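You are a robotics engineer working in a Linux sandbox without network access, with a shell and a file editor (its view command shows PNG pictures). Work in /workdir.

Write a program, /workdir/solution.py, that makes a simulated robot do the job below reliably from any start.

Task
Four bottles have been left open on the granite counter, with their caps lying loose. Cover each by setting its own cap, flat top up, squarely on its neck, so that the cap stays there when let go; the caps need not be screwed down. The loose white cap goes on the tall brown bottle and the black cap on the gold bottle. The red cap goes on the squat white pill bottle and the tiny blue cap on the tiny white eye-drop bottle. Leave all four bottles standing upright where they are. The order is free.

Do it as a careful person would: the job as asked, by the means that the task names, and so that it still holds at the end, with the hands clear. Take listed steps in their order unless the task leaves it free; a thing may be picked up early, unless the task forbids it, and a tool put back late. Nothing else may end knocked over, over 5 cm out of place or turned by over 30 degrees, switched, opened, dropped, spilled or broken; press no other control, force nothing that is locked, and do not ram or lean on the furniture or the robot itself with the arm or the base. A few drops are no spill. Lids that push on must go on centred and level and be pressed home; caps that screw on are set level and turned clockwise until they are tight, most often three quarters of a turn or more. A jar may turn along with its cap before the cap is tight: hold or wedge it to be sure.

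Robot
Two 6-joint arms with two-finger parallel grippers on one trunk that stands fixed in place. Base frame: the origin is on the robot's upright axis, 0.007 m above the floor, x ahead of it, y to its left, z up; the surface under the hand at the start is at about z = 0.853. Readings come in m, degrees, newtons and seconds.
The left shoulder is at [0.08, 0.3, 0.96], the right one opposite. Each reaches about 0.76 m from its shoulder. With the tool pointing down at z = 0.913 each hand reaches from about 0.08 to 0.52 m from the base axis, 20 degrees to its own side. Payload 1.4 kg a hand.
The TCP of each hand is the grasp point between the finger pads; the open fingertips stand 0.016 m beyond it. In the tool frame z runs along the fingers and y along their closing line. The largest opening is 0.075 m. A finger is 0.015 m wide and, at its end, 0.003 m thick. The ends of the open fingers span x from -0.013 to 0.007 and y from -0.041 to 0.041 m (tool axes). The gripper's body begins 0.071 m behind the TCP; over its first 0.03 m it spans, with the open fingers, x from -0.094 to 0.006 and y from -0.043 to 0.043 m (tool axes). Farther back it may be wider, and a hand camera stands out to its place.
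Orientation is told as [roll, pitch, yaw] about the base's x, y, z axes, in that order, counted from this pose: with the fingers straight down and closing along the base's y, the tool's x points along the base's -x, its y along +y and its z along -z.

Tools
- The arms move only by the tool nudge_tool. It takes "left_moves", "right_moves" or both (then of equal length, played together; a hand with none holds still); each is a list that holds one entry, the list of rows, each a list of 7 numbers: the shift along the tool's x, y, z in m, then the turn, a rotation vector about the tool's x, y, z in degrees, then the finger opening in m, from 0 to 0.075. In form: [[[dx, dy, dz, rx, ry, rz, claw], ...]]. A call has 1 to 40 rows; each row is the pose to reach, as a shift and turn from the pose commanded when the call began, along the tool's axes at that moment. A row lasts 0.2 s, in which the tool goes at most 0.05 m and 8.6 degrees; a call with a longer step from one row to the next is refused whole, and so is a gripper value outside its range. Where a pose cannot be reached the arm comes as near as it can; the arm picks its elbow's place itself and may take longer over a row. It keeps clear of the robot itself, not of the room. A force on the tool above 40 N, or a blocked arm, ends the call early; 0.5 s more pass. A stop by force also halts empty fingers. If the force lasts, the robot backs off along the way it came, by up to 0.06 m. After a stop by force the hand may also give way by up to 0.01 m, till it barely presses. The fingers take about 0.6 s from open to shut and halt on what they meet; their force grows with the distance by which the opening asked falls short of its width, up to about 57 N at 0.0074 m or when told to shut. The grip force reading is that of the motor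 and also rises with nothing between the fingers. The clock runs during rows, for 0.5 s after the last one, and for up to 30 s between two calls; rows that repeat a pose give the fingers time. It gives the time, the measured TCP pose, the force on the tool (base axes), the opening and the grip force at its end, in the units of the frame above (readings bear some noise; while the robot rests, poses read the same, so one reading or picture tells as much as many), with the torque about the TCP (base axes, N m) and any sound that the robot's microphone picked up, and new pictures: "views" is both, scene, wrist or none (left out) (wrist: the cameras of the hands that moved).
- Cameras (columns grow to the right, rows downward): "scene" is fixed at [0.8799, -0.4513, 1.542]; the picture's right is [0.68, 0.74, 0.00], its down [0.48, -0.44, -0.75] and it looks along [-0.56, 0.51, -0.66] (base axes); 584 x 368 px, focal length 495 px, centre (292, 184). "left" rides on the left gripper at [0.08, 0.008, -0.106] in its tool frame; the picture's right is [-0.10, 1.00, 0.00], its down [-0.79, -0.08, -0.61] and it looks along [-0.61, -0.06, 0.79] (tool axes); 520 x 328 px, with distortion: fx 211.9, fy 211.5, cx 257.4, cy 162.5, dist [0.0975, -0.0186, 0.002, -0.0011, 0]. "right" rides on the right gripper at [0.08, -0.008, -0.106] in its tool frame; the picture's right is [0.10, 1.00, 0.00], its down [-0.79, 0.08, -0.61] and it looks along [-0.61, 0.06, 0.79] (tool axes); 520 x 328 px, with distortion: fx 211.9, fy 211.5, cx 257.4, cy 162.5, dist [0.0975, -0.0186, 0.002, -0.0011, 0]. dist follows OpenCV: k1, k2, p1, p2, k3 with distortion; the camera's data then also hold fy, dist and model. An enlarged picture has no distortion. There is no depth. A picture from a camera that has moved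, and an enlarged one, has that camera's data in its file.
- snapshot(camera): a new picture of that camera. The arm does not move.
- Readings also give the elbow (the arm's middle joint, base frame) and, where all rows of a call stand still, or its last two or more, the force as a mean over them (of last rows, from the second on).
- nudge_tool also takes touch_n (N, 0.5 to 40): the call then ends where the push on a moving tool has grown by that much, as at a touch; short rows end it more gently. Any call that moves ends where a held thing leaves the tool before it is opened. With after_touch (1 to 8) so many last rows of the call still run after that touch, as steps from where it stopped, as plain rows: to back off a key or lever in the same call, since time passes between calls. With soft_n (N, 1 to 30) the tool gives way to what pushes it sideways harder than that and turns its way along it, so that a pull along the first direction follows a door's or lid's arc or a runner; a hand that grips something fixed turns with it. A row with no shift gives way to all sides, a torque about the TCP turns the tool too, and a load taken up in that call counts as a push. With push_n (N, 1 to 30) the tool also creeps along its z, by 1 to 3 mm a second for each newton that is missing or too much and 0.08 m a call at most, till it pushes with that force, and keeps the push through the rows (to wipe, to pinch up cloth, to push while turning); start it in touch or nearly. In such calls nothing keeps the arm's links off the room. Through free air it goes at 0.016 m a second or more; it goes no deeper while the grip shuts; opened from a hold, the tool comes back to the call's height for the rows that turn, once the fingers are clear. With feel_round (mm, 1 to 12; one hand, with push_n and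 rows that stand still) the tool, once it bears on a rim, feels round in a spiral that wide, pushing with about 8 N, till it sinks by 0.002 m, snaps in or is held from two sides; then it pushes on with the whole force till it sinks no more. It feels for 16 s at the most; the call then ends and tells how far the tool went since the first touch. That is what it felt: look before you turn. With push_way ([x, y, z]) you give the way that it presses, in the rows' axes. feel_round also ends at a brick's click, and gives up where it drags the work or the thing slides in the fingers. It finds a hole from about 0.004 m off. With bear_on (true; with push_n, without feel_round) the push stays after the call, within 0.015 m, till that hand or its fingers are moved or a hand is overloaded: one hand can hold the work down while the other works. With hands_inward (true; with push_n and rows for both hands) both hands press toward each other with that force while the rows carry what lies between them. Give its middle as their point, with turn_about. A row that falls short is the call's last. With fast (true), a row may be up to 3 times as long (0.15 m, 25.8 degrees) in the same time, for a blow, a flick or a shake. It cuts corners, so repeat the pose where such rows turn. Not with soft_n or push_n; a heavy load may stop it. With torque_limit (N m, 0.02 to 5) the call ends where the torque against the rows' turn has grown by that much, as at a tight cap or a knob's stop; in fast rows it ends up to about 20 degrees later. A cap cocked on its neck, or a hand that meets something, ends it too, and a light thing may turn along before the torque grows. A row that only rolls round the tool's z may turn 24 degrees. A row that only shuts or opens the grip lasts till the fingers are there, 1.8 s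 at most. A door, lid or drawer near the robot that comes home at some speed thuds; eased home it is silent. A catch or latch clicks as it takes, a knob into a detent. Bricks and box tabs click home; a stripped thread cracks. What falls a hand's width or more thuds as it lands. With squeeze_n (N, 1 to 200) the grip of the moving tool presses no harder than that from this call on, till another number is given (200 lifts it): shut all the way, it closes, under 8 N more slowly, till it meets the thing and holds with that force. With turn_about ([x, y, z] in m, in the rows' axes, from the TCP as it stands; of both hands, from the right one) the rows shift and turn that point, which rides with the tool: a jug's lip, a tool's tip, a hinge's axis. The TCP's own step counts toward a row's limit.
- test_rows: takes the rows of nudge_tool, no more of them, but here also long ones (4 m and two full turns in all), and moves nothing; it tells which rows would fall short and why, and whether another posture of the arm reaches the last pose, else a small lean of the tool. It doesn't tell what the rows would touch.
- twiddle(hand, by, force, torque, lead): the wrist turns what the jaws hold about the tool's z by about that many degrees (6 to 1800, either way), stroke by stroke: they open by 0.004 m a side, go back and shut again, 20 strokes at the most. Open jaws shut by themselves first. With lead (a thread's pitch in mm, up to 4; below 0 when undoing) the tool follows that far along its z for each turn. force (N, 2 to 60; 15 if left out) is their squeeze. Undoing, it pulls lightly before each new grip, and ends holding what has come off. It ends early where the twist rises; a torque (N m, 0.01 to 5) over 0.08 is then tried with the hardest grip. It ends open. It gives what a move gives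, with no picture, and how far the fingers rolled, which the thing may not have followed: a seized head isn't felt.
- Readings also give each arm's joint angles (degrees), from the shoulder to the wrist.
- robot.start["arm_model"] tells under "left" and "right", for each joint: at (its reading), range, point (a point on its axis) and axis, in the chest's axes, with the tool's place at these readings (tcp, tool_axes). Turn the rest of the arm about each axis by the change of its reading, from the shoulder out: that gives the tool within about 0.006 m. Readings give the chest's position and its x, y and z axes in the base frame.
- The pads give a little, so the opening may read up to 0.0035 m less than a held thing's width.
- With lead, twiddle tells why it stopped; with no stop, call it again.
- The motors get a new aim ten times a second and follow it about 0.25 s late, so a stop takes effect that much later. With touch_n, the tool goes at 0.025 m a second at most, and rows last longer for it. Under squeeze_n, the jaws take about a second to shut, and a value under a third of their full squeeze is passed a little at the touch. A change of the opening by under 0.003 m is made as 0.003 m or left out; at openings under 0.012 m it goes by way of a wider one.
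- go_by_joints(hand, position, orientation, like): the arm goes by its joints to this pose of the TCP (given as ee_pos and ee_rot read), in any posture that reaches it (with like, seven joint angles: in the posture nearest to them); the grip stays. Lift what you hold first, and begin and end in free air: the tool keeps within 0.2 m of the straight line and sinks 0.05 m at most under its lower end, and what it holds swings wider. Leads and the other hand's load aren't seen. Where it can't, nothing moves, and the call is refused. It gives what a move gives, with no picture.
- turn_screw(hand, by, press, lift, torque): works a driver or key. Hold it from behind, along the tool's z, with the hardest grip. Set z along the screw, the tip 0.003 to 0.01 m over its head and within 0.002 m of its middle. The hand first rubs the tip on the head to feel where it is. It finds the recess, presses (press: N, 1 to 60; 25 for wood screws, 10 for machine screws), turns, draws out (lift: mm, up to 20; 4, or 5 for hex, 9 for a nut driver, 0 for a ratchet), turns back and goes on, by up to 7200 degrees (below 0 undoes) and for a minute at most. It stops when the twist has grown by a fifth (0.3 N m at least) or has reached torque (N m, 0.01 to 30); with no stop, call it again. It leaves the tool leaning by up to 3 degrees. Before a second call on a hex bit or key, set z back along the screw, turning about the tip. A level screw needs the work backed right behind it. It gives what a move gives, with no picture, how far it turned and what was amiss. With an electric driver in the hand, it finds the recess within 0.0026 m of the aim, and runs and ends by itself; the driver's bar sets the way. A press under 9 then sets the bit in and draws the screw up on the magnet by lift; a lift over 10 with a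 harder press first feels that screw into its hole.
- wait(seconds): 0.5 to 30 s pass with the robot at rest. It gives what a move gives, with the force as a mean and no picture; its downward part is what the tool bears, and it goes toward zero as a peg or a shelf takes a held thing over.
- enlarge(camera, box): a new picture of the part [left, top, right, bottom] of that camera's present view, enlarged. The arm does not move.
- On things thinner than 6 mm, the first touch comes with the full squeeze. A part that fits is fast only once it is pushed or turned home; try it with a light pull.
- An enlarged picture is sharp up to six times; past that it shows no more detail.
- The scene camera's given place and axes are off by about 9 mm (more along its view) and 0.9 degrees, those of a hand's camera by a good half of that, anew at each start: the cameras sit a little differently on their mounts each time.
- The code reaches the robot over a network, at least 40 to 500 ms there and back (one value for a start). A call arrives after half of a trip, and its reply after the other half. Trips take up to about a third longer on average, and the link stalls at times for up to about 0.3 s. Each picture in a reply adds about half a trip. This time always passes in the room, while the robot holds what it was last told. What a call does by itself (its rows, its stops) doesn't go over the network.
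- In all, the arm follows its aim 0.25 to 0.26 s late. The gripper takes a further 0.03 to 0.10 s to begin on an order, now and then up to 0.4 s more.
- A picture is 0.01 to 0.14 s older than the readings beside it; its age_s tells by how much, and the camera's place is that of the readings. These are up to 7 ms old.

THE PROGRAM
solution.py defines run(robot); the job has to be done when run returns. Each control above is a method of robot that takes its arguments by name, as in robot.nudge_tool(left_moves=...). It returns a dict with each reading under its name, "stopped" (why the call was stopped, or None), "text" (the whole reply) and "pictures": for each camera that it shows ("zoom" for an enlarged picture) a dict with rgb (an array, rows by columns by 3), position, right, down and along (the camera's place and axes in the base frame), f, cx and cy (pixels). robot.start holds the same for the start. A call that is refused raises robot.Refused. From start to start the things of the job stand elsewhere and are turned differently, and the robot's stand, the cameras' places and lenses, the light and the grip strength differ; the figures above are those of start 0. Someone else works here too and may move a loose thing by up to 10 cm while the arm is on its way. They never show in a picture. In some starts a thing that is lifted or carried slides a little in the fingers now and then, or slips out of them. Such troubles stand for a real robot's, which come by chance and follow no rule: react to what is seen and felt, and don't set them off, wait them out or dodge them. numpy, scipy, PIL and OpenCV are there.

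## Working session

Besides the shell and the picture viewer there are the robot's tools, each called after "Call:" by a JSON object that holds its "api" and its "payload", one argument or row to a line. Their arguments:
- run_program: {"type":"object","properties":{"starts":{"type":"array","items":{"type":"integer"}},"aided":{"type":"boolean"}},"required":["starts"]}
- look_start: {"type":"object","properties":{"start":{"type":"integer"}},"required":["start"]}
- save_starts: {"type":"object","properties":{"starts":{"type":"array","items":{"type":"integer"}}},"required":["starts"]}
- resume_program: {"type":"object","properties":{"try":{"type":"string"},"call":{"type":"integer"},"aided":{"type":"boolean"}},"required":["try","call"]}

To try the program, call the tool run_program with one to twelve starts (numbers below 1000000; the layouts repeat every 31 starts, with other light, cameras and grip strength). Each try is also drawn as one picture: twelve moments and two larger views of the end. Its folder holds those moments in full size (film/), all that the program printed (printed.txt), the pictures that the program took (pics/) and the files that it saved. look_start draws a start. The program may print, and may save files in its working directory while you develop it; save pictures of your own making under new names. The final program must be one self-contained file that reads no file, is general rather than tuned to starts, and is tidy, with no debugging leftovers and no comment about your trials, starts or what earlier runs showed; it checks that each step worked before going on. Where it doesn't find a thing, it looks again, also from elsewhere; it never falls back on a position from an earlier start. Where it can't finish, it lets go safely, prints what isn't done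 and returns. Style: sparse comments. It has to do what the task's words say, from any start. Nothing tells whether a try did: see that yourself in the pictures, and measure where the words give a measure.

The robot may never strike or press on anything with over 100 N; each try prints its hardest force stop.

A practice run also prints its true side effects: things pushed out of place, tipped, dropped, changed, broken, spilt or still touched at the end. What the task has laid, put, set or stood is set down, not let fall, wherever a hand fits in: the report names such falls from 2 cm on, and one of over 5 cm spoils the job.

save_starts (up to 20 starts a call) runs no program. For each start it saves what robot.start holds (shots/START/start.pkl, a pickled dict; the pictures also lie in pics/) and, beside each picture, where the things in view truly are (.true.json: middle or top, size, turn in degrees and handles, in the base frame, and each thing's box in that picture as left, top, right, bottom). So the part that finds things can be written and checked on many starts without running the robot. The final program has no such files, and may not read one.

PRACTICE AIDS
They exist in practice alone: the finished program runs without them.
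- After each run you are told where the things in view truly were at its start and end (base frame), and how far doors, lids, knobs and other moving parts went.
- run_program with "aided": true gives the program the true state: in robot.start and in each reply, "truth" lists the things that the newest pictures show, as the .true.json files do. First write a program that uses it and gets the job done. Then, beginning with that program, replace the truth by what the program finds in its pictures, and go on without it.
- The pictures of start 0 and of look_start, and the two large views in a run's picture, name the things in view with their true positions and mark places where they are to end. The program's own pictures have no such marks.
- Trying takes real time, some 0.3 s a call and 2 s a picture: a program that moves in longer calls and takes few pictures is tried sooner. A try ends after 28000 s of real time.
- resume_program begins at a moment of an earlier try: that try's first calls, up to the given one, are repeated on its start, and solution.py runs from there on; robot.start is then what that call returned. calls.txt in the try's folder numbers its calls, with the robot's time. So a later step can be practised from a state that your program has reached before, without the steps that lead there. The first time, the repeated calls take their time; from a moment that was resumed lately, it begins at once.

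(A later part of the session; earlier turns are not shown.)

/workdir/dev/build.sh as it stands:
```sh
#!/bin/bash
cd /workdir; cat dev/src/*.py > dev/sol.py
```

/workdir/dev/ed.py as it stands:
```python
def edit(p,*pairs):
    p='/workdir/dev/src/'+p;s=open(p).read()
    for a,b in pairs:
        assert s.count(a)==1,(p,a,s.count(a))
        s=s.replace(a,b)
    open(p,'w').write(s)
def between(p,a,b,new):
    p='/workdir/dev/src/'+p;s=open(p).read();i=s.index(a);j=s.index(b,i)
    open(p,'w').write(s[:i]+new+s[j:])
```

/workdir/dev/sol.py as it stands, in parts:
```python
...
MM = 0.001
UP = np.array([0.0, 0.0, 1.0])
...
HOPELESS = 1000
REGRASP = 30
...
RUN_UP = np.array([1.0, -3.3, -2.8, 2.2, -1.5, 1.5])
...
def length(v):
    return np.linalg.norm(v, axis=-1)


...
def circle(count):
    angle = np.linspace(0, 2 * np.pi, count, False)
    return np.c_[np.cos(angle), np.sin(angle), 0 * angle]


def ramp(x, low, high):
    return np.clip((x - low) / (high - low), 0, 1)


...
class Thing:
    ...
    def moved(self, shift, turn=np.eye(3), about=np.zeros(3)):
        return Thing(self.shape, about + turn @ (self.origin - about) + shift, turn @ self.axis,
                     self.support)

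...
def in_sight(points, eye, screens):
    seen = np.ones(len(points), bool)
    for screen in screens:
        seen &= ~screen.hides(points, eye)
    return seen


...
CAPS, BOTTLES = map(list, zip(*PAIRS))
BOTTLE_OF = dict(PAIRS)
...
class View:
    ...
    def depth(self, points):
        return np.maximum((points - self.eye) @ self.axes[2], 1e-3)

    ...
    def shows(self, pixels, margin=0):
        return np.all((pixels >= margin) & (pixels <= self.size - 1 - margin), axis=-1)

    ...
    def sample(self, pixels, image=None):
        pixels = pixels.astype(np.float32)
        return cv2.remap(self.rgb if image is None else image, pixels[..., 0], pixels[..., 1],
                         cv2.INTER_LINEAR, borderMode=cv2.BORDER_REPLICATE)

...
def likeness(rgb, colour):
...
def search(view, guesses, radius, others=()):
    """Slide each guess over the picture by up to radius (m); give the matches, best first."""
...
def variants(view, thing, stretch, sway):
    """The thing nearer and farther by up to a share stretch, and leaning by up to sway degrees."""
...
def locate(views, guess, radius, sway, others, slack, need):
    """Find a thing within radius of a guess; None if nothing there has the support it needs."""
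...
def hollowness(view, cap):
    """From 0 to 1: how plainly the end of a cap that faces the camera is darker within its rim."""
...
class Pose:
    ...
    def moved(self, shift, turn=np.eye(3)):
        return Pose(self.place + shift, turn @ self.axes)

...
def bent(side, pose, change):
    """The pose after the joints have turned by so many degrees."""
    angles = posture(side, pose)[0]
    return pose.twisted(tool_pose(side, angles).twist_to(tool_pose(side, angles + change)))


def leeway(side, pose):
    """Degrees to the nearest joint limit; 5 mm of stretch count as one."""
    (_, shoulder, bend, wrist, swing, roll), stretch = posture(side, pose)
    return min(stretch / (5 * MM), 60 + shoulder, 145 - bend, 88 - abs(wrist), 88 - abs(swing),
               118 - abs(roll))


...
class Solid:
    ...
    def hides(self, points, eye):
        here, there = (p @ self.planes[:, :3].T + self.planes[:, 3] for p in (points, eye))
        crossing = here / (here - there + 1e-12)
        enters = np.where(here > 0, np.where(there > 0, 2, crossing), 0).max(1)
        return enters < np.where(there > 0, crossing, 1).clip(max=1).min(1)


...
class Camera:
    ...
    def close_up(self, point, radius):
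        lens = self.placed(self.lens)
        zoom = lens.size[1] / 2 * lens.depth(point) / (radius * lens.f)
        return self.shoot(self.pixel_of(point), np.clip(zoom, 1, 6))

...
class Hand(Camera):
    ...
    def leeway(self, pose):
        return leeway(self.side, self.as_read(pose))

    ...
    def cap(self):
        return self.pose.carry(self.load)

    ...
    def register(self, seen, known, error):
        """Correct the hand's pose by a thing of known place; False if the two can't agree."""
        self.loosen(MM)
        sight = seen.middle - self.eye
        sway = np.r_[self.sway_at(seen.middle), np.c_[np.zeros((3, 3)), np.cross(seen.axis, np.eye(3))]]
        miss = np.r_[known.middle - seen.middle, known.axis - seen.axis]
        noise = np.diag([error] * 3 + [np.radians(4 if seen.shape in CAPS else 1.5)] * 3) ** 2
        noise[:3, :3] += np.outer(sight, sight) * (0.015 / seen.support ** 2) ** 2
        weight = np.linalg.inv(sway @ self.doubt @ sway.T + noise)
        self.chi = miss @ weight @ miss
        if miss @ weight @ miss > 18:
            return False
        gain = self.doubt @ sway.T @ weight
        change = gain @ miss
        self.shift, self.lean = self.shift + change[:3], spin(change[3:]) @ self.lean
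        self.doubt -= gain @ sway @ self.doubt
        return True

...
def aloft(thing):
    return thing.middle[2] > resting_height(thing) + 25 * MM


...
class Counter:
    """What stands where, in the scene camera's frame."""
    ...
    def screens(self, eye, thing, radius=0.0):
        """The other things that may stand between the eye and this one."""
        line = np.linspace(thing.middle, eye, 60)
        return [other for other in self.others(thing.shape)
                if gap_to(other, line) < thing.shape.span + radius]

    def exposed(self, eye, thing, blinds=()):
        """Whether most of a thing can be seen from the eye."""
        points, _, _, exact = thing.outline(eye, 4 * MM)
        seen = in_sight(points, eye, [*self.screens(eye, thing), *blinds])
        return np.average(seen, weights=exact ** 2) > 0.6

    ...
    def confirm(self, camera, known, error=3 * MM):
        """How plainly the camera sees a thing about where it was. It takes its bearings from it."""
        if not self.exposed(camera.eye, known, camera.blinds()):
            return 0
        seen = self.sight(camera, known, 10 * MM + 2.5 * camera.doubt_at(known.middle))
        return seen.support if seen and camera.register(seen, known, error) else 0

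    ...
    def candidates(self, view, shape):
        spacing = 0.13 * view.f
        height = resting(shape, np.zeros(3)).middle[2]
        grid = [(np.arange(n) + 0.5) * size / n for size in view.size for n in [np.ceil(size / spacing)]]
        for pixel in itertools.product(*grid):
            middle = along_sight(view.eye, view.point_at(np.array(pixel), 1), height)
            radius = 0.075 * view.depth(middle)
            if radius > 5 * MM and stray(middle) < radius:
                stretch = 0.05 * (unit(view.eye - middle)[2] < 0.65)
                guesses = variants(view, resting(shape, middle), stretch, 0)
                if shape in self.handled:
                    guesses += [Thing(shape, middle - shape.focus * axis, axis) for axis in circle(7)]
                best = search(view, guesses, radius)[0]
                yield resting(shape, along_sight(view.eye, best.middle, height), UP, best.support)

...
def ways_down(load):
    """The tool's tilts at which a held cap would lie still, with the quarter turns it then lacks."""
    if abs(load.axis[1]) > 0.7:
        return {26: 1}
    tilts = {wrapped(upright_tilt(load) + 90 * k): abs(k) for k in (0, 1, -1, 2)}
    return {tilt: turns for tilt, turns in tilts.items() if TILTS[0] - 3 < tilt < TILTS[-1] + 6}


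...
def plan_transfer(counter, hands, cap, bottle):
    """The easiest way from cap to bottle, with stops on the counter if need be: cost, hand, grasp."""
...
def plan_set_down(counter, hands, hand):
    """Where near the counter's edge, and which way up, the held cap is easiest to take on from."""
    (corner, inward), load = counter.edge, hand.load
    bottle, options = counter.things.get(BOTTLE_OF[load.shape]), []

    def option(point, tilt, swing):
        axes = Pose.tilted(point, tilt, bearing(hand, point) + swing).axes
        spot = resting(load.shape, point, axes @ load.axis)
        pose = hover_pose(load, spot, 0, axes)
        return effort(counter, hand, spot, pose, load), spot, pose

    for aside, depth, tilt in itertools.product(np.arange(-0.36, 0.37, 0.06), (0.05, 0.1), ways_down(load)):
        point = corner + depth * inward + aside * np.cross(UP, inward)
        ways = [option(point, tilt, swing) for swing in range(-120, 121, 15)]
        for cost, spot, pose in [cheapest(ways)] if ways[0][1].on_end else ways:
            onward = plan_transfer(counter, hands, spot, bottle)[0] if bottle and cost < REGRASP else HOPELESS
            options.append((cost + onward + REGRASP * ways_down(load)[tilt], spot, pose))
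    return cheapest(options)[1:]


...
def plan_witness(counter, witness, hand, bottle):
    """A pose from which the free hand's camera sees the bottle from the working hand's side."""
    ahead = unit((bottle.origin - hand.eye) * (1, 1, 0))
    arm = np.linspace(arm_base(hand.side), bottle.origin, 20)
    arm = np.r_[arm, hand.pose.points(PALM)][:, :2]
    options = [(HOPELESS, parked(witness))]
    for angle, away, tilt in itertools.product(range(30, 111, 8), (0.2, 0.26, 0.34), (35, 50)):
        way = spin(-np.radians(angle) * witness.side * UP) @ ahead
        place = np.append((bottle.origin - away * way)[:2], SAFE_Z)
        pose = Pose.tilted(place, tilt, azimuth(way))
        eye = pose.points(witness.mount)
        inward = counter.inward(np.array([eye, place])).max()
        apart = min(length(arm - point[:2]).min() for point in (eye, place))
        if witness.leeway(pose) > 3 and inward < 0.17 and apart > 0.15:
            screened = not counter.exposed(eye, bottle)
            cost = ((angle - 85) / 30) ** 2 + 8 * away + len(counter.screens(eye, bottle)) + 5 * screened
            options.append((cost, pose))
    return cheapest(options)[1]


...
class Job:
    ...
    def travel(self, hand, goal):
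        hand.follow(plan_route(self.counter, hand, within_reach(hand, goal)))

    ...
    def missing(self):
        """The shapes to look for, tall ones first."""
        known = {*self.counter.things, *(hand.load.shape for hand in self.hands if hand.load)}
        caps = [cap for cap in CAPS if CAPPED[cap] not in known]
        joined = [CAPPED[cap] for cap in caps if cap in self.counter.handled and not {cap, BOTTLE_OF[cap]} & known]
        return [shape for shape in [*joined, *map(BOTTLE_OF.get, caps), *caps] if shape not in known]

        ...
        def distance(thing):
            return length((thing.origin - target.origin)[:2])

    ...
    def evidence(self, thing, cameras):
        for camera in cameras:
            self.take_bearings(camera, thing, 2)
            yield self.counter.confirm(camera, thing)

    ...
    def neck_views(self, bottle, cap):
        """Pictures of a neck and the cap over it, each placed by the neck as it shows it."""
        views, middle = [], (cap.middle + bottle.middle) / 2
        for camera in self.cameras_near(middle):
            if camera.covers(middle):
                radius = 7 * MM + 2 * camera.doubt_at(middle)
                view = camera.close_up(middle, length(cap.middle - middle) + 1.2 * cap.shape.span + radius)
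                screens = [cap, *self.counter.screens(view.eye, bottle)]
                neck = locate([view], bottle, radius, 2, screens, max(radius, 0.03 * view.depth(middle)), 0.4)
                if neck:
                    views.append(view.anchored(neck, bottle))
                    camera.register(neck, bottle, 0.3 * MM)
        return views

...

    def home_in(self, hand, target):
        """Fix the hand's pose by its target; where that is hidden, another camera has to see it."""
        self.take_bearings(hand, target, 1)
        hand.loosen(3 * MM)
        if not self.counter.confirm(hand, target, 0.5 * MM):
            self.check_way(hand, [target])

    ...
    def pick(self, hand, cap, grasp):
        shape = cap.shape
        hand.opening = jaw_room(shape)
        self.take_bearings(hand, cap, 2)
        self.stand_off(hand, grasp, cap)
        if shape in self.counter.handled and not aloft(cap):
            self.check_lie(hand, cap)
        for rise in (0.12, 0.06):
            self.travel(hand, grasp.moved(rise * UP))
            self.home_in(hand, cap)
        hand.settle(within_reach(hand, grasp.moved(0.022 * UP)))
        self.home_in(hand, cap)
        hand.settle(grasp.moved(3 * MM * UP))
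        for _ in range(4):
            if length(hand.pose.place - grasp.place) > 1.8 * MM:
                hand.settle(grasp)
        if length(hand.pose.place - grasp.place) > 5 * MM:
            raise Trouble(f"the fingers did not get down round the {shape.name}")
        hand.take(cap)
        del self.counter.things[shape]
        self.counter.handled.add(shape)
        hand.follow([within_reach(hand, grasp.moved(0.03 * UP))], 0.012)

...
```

View /workdir/runs/027_start166/film.png

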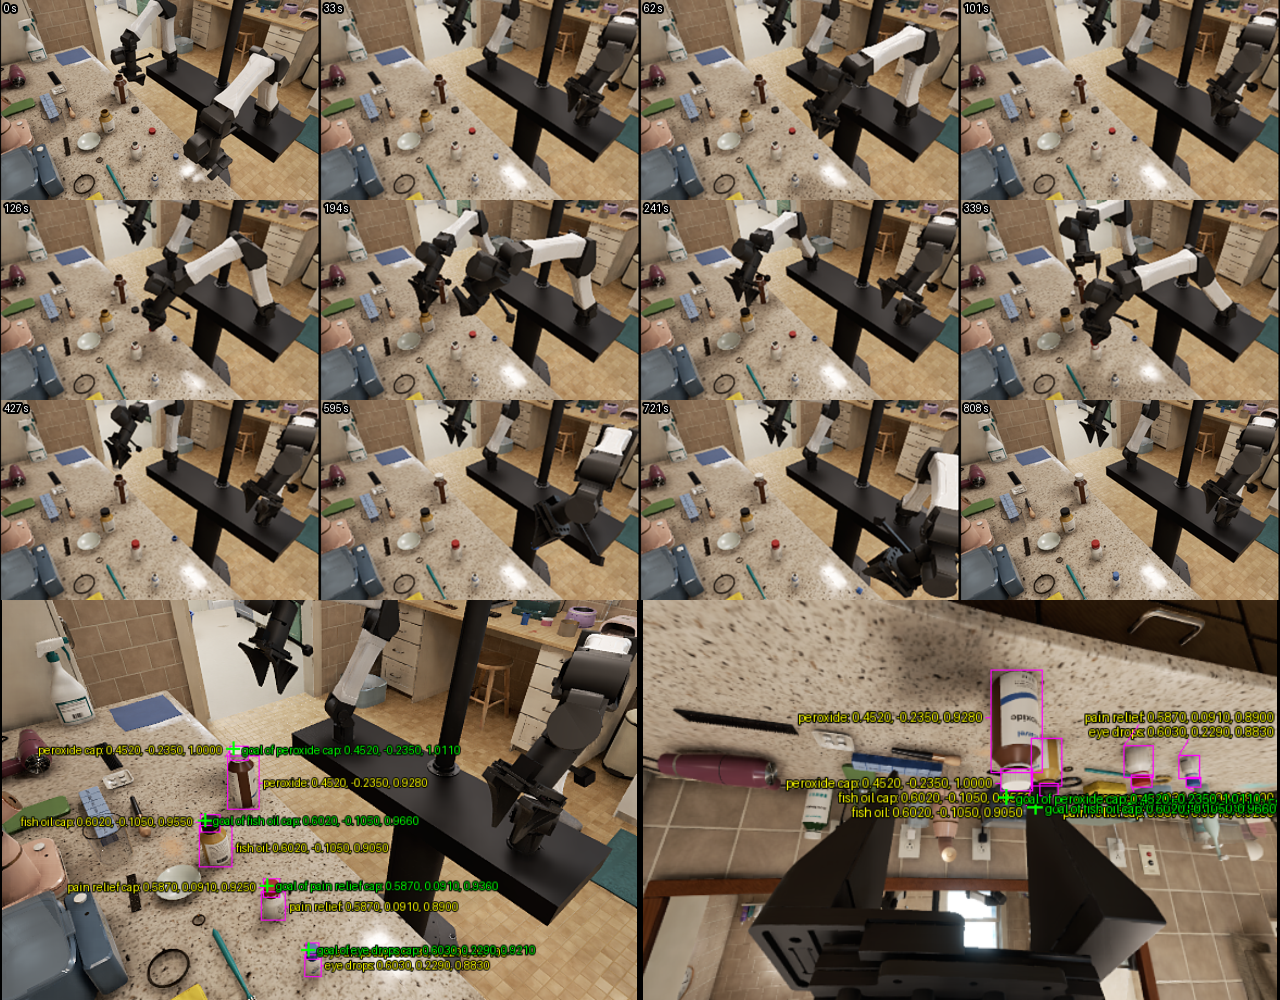

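```bash
cd /workdir; sed -n '406,430p;647,682p' runs/027_start166/log.txt | cut -c1-170
```

```text
245.8 c267 PICK white cap right [  0.  -46.   77.3]
245.8 c268   L207 right brown bottle r24 d341 [ 2.5  0.9 -0.7] [-0.6 -0.4] s0.86 
245.8 c268      reg True chi 0.3 [-5.8 11.6  8.8] [ 2.3 -1.9 -4.5]
245.8 c269   L208 right capped gold bottle r21 d515 [-3.7 -3.8  1.9] [0.7 0.3] s0.81 
245.8 c269      reg True chi 0.5 [-5.4 11.7  8.2] [ 2.3 -2.  -4.5]
262.0 c270 follow right [1086, 1086, 1068] [ 430.6 -401.6 1068. ] [-36.9 -25.   95.5] err [-0.2  1.3 -0.2] w58.3
262.0 c271   L209 right brown bottle r48 d319 [9.2 9.5 0.6] [-1.3  0.4] s0.89 
262.0 c271      reg True chi 0.9 [-11.4   3.8   7.1] [ 2.4 -1.  -4. ]
262.0 c272   L210 right capped gold bottle r31 d505 [-0.5 -7.8  5. ] [-0.4  0.2] s0.88 
262.0 c272      reg True chi 0.6 [-9.1  5.4  6.3] [ 2.4 -0.7 -3.5]
262.0 c273   L211 right pill bottle r30 d677 [ 2.5  8.7 -0.5] [0.2 1.4] s0.79 
262.0 c273      reg True chi 1.1 [-9.4  4.5  5.4] [ 2.6 -0.7 -3.5]
262.0 c274   L212 scene brown bottle r10 d953 [ -6.3 -12.9  -9.6] [0.4 0.1] s0.91 
266.1 c275 follow right [1064, 1064, 995] [ 452.5 -304.   995.7] [-17.4 -47.2  90. ] err [-1.2 -2.   0.8] w58.3
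266.1 c276   L213 right brown bottle r31 d216 [-1.1  2.1  0.8] [-1.3 -1.7] s0.77 
266.1 c276      reg True chi 1.2 [-8.5  2.9  5.6] [ 1.8 -0.1 -3.5]
266.1 c277   L214 right brown bottle r25 d217 [-0.3  0.3  0.1] [-0.9 -1.3] s0.78 
266.1 c277      reg True chi 0.8 [-8.4  2.6  6. ] [ 1.4  0.1 -3.4]
266.1 c278   L215 right capped gold bottle r25 d373 [-1.  -5.2  2.4] [-0.4  0.4] s0.78 
266.1 c278      reg True chi 0.4 [-8.1  3.3  5.6] [ 1.5  0.3 -3.3]
266.1 c279   L216 left capped gold bottle r41 d564 [-2.5  5.4  2. ] [ 0.4 -0.2] s0.82 
266.1 c279      reg True chi 0.3 [ 5.1  6.8 -1.9] [-1.6  1.  -1.7]
266.1 c280   L217 left pill bottle r35 d512 [ 4.3  2.3 -0.4] [-0.6 -0.1] s0.90 
266.1 c280      reg True chi 0.4 [ 3.1  4.8 -1.4] [-1.6  1.2 -1.4]
266.1 c280 PRINT Setback: the white cap is not seen where it was.
391.5 c409 PICK white cap right [  0.  -46.   77.2]
391.5 c410   L324 right brown bottle r24 d344 [ 0.6 -0.2 -0.3] [-0.6 -0.5] s0.87 
391.5 c410      reg True chi 0.3 [-6.3 10.   9.7] [ 2.2 -1.7 -4. ]
391.5 c411   L325 right capped gold bottle r21 d520 [-6.1 -3.6  1.4] [0.9 0.4] s0.80 
391.5 c411      reg True chi 0.6 [-5.8 10.1  8.8] [ 2.2 -1.8 -4. ]
403.1 c412 follow right [1087, 1087, 1068] [ 428.5 -402.7 1068. ] [-33.8 -26.   93.9] err [-0.8  0.3  0.2] w57.0
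403.1 c413   L326 right brown bottle r49 d322 [6.6 8.3 1.4] [-1.2  0.3] s0.86 
403.1 c413      reg True chi 0.7 [-9.8  3.3  7. ] [ 2.3 -1.  -3.6]
403.1 c414   L327 right capped gold bottle r32 d505 [-1.8 -6.6  5. ] [-0.4  0.2] s0.88 
403.1 c414      reg True chi 0.5 [-8.4  5.   6.2] [ 2.3 -0.7 -3.4]
403.1 c415   L328 right capped pill bottle r31 d678 [-0.1  4.6  1.3] [-0.1 -0.1] s0.80 
403.1 c415      reg True chi 0.1 [-8.8  5.   6.5] [ 2.2 -0.6 -3.5]
403.1 c416   L329 scene brown bottle r10 d953 [ -6.4 -12.9  -9.6] [0.4 0.1] s0.91 
407.3 c417 follow right [1065, 1065, 995] [ 450.7 -305.2  995.7] [-17.4 -47.2  89.9] err [-0.2 -1.9  3.4] w57.0
407.3 c418   L330 right brown bottle r31 d217 [-0.5  3.1  0.6] [-0.4  1.5] s0.75 
407.3 c418      reg True chi 0.7 [-8.3  3.2  5. ] [ 2.8 -0.4 -3.5]
407.3 c419   L331 right brown bottle r25 d219 [-0.   1.3  0.1] [-0.4  0.8] s0.77 
407.3 c419      reg True chi 0.2 [-8.3  2.6  4.6] [ 3.  -0.3 -3.5]
407.3 c420   L332 right capped gold bottle r25 d375 [-0.7 -4.1  7.5] [-0.9 -1.1] s0.78 
407.3 c420      reg True chi 1.8 [-8.1  3.2  4.3] [ 2.6  0.1 -3.4]
407.3 c421   L333 left capped gold bottle r29 d562 [-5.1  3.2  2.1] [ 0.7 -0.4] s0.85 
407.3 c421      reg True chi 0.4 [ 1.   0.7 -0.3] [-1.5  1.2 -1.2]
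407.3 c422   L334 left capped pill bottle r27 d512 [ 4.1 -2.4 -1.4] [-0.5  0. ] s0.91 
407.3 c422      reg True chi 0.2 [0.1 1.  0.6] [-1.5  1.3 -1.1]
411.4 c423 follow right [996, 996, 935] [ 450.7 -305.2  935.7] [ -4.3 -46.5  80.3] err [0.3 0.4 6.2] w57.0
411.4 c424   L335 right brown bottle r22 d209 [-1.4 -0.5  1.4] [-0.7 -1.4] s0.71 
411.4 c424      reg True chi 1.1 [-7.3  3.4  3.8] [ 2.3  0.2 -3.3]
411.4 c425   L336 right white cap r23 d153 [ 3.8  1.1 -1.9] [-0.5 -2.3] s0.84 
411.4 c425      reg True chi 1.2 [-10.7   3.6   5.3] [ 2.2  0.4 -3.7]
414.9 c426 settle right [ 450.7 -305.2  897.7] [  0.  -46.   77.2] lee 10.5 err [ 1.2 -1.3 -0.5] jl [ -6  23   0 -49  42   1] w57.0
414.9 c427   L337 right white cap r22 d152 [-0.4 -3.1  0.6] [-0.3 -1.1] s0.80 
414.9 c427      reg True chi 0.4 [-10.4   5.7   5. ] [ 2.1  0.4 -3.7]
417.9 c428 settle right [ 450.7 -305.2  878.7] [  0.  -46.   77.2] lee 13.8 err [ 1.1  0.7 -2.4] jl [-10 -11  -8 -10  19  -2] w57.0
421.4 c430 follow right [] [ 450.7 -305.2  905.7] [  0.  -46.   77.2] err [-1.6  1.  -6.2] w38.4
421.4 c431   L338 scene brown bottle r10 d953 [ -6.1 -12.6  -9.3] [0.6 0.4] s0.91 
427.1 c432 follow right [1049, 1049, 1061] [ 444.1 -227.3 1061.2] [  0.  -46.3  10.7] err [-0.4 -0.3  0.5] w38.4
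```

```bash
cd /workdir/dev; python - <<'EOF'
from ed import *
edit('80_job.py',
("def home_in(self, hand, target):","def home_in(self, hand, target, insist=True):"),
("if not self.counter.confirm(hand, target, 0.5 * MM):","if not self.counter.confirm(hand, target, 0.5 * MM) and insist:"),
("""            self.travel(hand, grasp.moved(rise * UP))
            self.home_in(hand, cap)
""","""            self.travel(hand, grasp.moved(rise * UP))
            self.home_in(hand, cap, insist=rise < 0.1)
"""))
edit('50_hand.py',("        self.chi = miss @ weight @ miss\n",""))
EOF
./build.sh; python -m pyflakes sol.py; awk 'length>108{print FILENAME": "FNR": "length}' src/*.py; python - <<'EOF'
import re,collections
s=open('/workdir/dev/sol.py').read()
c=collections.Counter(re.findall(r'[A-Za-z_]\w*',s))
names=set(re.findall(r'def (\w+)',s))|set(re.findall(r'^([A-Z_]+)\b',s,re.M))|set(re.findall(r'self\.(\w+)',s))
print([n for n in names if c[n]<2])
EOF
grep -n "PRINT\|PICK\|SETDOWN" ../runs/027_start161/log.txt; grep -n "ENTER black" ../runs/027_start161/log.txt | cut -c1-90
```

```text
src/35_search.py: 16: 109
src/35_search.py: 25: 115
src/35_search.py: 135: 112
src/50_hand.py: 161: 109
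src/50_hand.py: 162: 112
src/70_plan.py: 108: 110
src/80_job.py: 44: 115
src/80_job.py: 54: 111
src/80_job.py: 149: 110
['run']
90: 16.3 c72 PICK blue cap left [  0.  -30.    0.2]
126: 61.9 c97 PRINT [slip_carry blue cap z 105]
128: 66.2 c97 PRINT Setback: the blue cap slipped out of the fingers.
200: 69.7 c127 PICK black cap right [  0.  -50.   45.8]
241:106.9 c155 PRINT [slip_carry black cap z 142]
242:112.8 c155 PRINT Setback: the black cap slipped out of the fingers.
949:220.1 c297 PICK white cap right [  0.  -58.   12.5]
1053:298.2 c384 PICK red cap left [  0.  -26.  -86.9]
1198:443.7 c567 PICK blue cap left [  0. -62.   6.]
1247:470.2 c589 SETDOWN
1392:532.2 c621 PICK blue cap left [  0.  -30.    6.5]
1551:654.3 c768 PICK black cap left [  0. -50. -20.]
1596:686.3 c788 PRINT Setback: the fingers did not get down round the black cap.
1618:691.9 c798 PICK black cap left [  0.  -50.  -19.2]
1664:708.3 c818 PRINT Setback: the black cap is not seen where it was.
1686:714.9 c828 PICK black cap left [  0.  -50.  -19.3]
1738:750.0 c855 SETDOWN
1913:807.7 c892 PICK black cap right [ -0.  -62.   21.7]
1962:838.5 c914 SETDOWN
2016:879.8 c940 PICK black cap right [  0.  -26.   28.9]
2065:905.2 c961 SETDOWN
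2131:940.8 c986 PICK black cap right [   0.    28.  -107.6]
84: 16.3 c72 ENTER black cap [519.6 -15.2 858. ] [  0   0 100] s0.94 err [nan nan nan]
148: 69.7 c106 ENTER black cap [520.1 -14.6 858. ] [  0   0 100] s0.86 err [nan nan nan]
943:220.1 c297 ENTER black cap [719.5 269.1 876. ] [-94  34   0] s0.77 err [nan nan nan]
1048:298.2 c384 ENTER black cap [719.3 271.6 876. ] [-94  34   0] s0.71 err [nan nan nan]
1194:443.7 c567 ENTER black cap [717.9 272.1 876. ] [-94  34   0] s0.74 err [nan nan nan]
1388:532.2 c621 ENTER black cap [716.6 270.5 876. ] [-94  34   0] s0.72 err [nan nan nan]
1548:654.3 c768 ENTER black cap [718.9 269.9 876. ] [-94  34   0] s0.73 err [nan nan nan]
1615:691.9 c798 ENTER black cap [718.1 273.  876. ] [-94  33   0] s0.72 err [nan nan nan]
1683:714.9 c828 ENTER black cap [717.5 272.8 876. ] [-94  33   0] s0.72 err [nan nan nan]
1867:798.7 c872 ENTER black cap [ 520.2 -131.8  871. ] [-73  68   2] s0.00 err [nan nan na
1910:807.7 c892 ENTER black cap [ 518.9 -117.8  874. ] [   0    0 -100] s0.96 err [nan nan
2000:870.2 c932 ENTER black cap [ 522.  -181.3  889.2] [ 49 -87   3] s0.00 err [nan nan na
2013:879.8 c940 ENTER black cap [ 522.8 -178.2  876. ] [ 48 -88   0] s0.93 err [nan nan na
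2115:933.0 c978 ENTER black cap [ 572.1 -173.7  876.7] [-29 -96   1] s0.00 err [nan nan na
2128:940.8 c986 ENTER black cap [ 583.5 -165.5  876. ] [-30 -95   0] s0.92 err [nan nan na
2224:1010.4 c1054 ENTER black cap [518.8  77.  952.5] [  4   3 100] s0.82 err [nan nan nan
python3.13: No module named pyflakes
```

```bash
cd /workdir/dev; awk 'length>104{print FILENAME":"FNR": "$0}' src/*.py | sed 's#src/##'; awk 'length>100' src/*.py | wc -l
```

```text
30_vision.py:93:     weights = exact ** 2 / (exact @ exact) * (view.shows(pixels, 2) & in_sight(points, view.eye, others))
35_search.py:16:     return ramp(rgb[..., 1], 28, 58) * ramp(abs(warm - 0.1), 0.3, 0.15) * ramp(abs(yellow - 0.15), 0.45, 0.2)
35_search.py:25:             marks.setdefault(colour, []).extend(likeness(view.sample(pixels[None])[0], colour)[view.shows(pixels)])
35_search.py:107:         found[view] = search(view, variants(view, guess, stretch, sway), radius, others)[:6 // len(views)]
35_search.py:132:         ends = sum(cap.axis @ unit(view.eye - cap.middle) * (0.5 - hollowness(view, cap)) for view in views)
35_search.py:135:     finds = [locate(views, resting(guess.shape, guess.middle, axis), *terms) for axis in (UP, -UP, *circle(16))]
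40_arm.py:59:     angles = (yaw, shoulder, bend, pitch - shoulder - bend, np.arcsin(across[2]), np.arctan2(*across[:2]))
50_hand.py:63:                 rows.append(np.array([[0, 1, 0, seen.axis[1]], [0, 0, -1, seen.axis[0]]]) / np.radians(1.5))
50_hand.py:161:             astray = reply["stopped"] or "out of reach" in reply["text"] and leeway(self.side, batch[-1]) < 1
50_hand.py:162:             self.aim = self.read if astray or length(batch[-1].place - self.read.place) > 25 * MM else batch[-1]
50_hand.py:193:         descent = [bent(self.side, goal, RUN_UP * share) for share in (1, 1, 0.8, 0.6, 0.4, 0.2, 0, 0, 0.2)]
60_world.py:85:         grid = [(np.arange(n) + 0.5) * size / n for size in view.size for n in [np.ceil(size / spacing)]]
70_plan.py:104:     for aside, depth, tilt in itertools.product(np.arange(-0.36, 0.37, 0.06), (0.05, 0.1), ways_down(load)):
70_plan.py:108:             onward = plan_transfer(counter, hands, spot, bottle)[0] if bottle and cost < REGRASP else HOPELESS
70_plan.py:155:             cost = ((angle - 85) / 30) ** 2 + 8 * away + len(counter.screens(eye, bottle)) + 5 * screened
80_job.py:44:         joined = [CAPPED[cap] for cap in caps if cap in self.counter.handled and not {cap, BOTTLE_OF[cap]} & known]
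80_job.py:54:         marks = sorted(self.counter.others(target.shape), key=lambda t: distance(t) + 0.15 * (t.shape in CAPS))
80_job.py:105:                         thing.support += sum(max(mark - 0.5, 0) for mark in self.evidence(thing, seconds))
80_job.py:121:             if BOTTLE_OF[cap] in things and (cap in self.missing() or cap in things and aloft(things[cap])):
80_job.py:147:                 view = camera.close_up(middle, length(cap.middle - middle) + 1.2 * cap.shape.span + radius)
80_job.py:149:                 neck = locate([view], bottle, radius, 2, screens, max(radius, 0.03 * view.depth(middle)), 0.4)
48
```

```bash
cd /workdir/dev; python - <<'EOF'
from ed import *
edit('30_vision.py',("    weights = exact ** 2 / (exact @ exact) * (view.shows(pixels, 2) & in_sight(points, view.eye, others))\n",
"    seen = view.shows(pixels, 2) & in_sight(points, view.eye, others)\n    weights = exact ** 2 / (exact @ exact) * seen\n"))
edit('35_search.py',
("    return ramp(rgb[..., 1], 28, 58) * ramp(abs(warm - 0.1), 0.3, 0.15) * ramp(abs(yellow - 0.15), 0.45, 0.2)\n",
"    neutral = ramp(abs(warm - 0.1), 0.3, 0.15) * ramp(abs(yellow - 0.15), 0.45, 0.2)\n    return ramp(rgb[..., 1], 28, 58) * neutral\n"),
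("            marks.setdefault(colour, []).extend(likeness(view.sample(pixels[None])[0], colour)[view.shows(pixels)])\n",
"            alike = likeness(view.sample(pixels[None])[0], colour)\n            marks.setdefault(colour, []).extend(alike[view.shows(pixels)])\n"),
("        found[view] = search(view, variants(view, guess, stretch, sway), radius, others)[:6 // len(views)]\n",
"        guesses = variants(view, guess, stretch, sway)\n        found[view] = search(view, guesses, radius, others)[:6 // len(views)]\n"),
("(0.5 - hollowness(view, cap)) for view in views)","(0.5 - hollowness(view, cap))\n                   for view in views)"),
("*terms) for axis in (UP, -UP, *circle(16))]","*terms)\n             for axis in (UP, -UP, *circle(16))]"))
edit('40_arm.py',("    angles = (yaw, shoulder, bend, pitch - shoulder - bend, np.arcsin(across[2]), np.arctan2(*across[:2]))\n    return np.degrees(angles),",
"    wrist = pitch - shoulder - bend, np.arcsin(across[2]), np.arctan2(*across[:2])\n    return np.degrees((yaw, shoulder, bend, *wrist)),"),
("""        crossing = here / (here - there + 1e-12)
        enters = np.where(here > 0, np.where(there > 0, 2, crossing), 0).max(1)
        return enters < np.where(there > 0, crossing, 1)""","""        share = here / (here - there + 1e-12)
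        enters = np.where(here > 0, np.where(there > 0, 2, share), 0).max(1)
        return enters < np.where(there > 0, share, 1)"""))
edit('50_hand.py',
("                rows.append(np.array([[0, 1, 0, seen.axis[1]], [0, 0, -1, seen.axis[0]]]) / np.radians(1.5))\n",
"                upright = np.array([[0, 1, 0, seen.axis[1]], [0, 0, -1, seen.axis[0]]])\n                rows.append(upright / np.radians(1.5))\n"),
("""            astray = reply["stopped"] or "out of reach" in reply["text"] and leeway(self.side, batch[-1]) < 1
            self.aim = self.read if astray or length(batch[-1].place - self.read.place) > 25 * MM else batch[-1]
""","""            self.aim = batch[-1]
            unreachable = "out of reach" in reply["text"] and leeway(self.side, self.aim) < 1
            if reply["stopped"] or unreachable or length(self.aim.place - self.read.place) > 25 * MM:
                self.aim = self.read
"""),
("        descent = [bent(self.side, goal, RUN_UP * share) for share in (1, 1, 0.8, 0.6, 0.4, 0.2, 0, 0, 0.2)]\n",
"        shares = (1, 1, 0.8, 0.6, 0.4, 0.2, 0, 0, 0.2)\n        descent = [bent(self.side, goal, RUN_UP * share) for share in shares]\n"))
edit('60_world.py',("        spacing = 0.13 * view.f\n",""),
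("        grid = [(np.arange(n) + 0.5) * size / n for size in view.size for n in [np.ceil(size / spacing)]]\n",
"        counts = np.ceil(view.size / (0.13 * view.f))\n        grid = [(np.arange(count) + 0.5) * size / count for size, count in zip(view.size, counts)]\n"))
edit('70_plan.py',
("    for aside, depth, tilt in itertools.product(np.arange(-0.36, 0.37, 0.06), (0.05, 0.1), ways_down(load)):\n",
"    turns = ways_down(load)\n    for aside, depth, tilt in itertools.product(np.arange(-0.36, 0.37, 0.06), (0.05, 0.1), turns):\n"),
("            onward = plan_transfer(counter, hands, spot, bottle)[0] if bottle and cost < REGRASP else HOPELESS\n",
"            usable = bottle and cost < REGRASP\n            onward = plan_transfer(counter, hands, spot, bottle)[0] if usable else HOPELESS\n"),
("ways_down(load)[tilt]","turns[tilt]"),
("""            screened = not counter.exposed(eye, bottle)
            cost = ((angle - 85) / 30) ** 2 + 8 * away + len(counter.screens(eye, bottle)) + 5 * screened
            options.append((cost, pose))
""","""            screening = len(counter.screens(eye, bottle)) + 5 * (not counter.exposed(eye, bottle))
            options.append((((angle - 85) / 30) ** 2 + 8 * away + screening, pose))
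"""))
edit('80_job.py',
("for cap in caps if cap in self.counter.handled and not","for cap in caps\n                  if cap in self.counter.handled and not"),
("key=lambda t: distance(t) + 0.15 * (t.shape in CAPS))","\n                       key=lambda thing: distance(thing) + 0.15 * (thing.shape in CAPS))"),
("                        thing.support += sum(max(mark - 0.5, 0) for mark in self.evidence(thing, seconds))\n",
"                        marks = self.evidence(thing, seconds)\n                        thing.support += sum(max(mark - 0.5, 0) for mark in marks)\n"),
("            if BOTTLE_OF[cap] in things and (cap in self.missing() or cap in things and aloft(things[cap])):\n",
"            off_counter = aloft(things[cap]) if cap in things else cap in self.missing()\n            if off_counter and BOTTLE_OF[cap] in things:\n"),
("        views, middle = [], (cap.middle + bottle.middle) / 2\n","        views, middle = [], (cap.middle + bottle.middle) / 2\n        extent = length(cap.middle - middle) + 1.2 * cap.shape.span\n"),
("close_up(middle, length(cap.middle - middle) + 1.2 * cap.shape.span + radius)","close_up(middle, extent + radius)"),
("                neck = locate([view], bottle, radius, 2, screens, max(radius, 0.03 * view.depth(middle)), 0.4)\n",
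"                slack = max(radius, 0.03 * view.depth(middle))\n                neck = locate([view], bottle, radius, 2, screens, slack, 0.4)\n"))
EOF
sed -i 's/[ \t]*$//' src/*.py; ./build.sh; python -c "import sol"; awk 'length>104' sol.py; mkdir -p keep/src_v3; cp src/* keep/src_v3/; cp sol.py keep/v3.py; cp sol.py ../solution.py; grep -n "#" sol.py
```

```text
71:# ---------------------------------------------------------------- shapes
228:# ---------------------------------------------------------------- vision
567:# ---------------------------------------------------------------- arm geometry
704:# ---------------------------------------------------------------- cameras and hands
942:# ---------------------------------------------------------------- the counter
1066:# ---------------------------------------------------------------- planning
1226:# ---------------------------------------------------------------- the job
```

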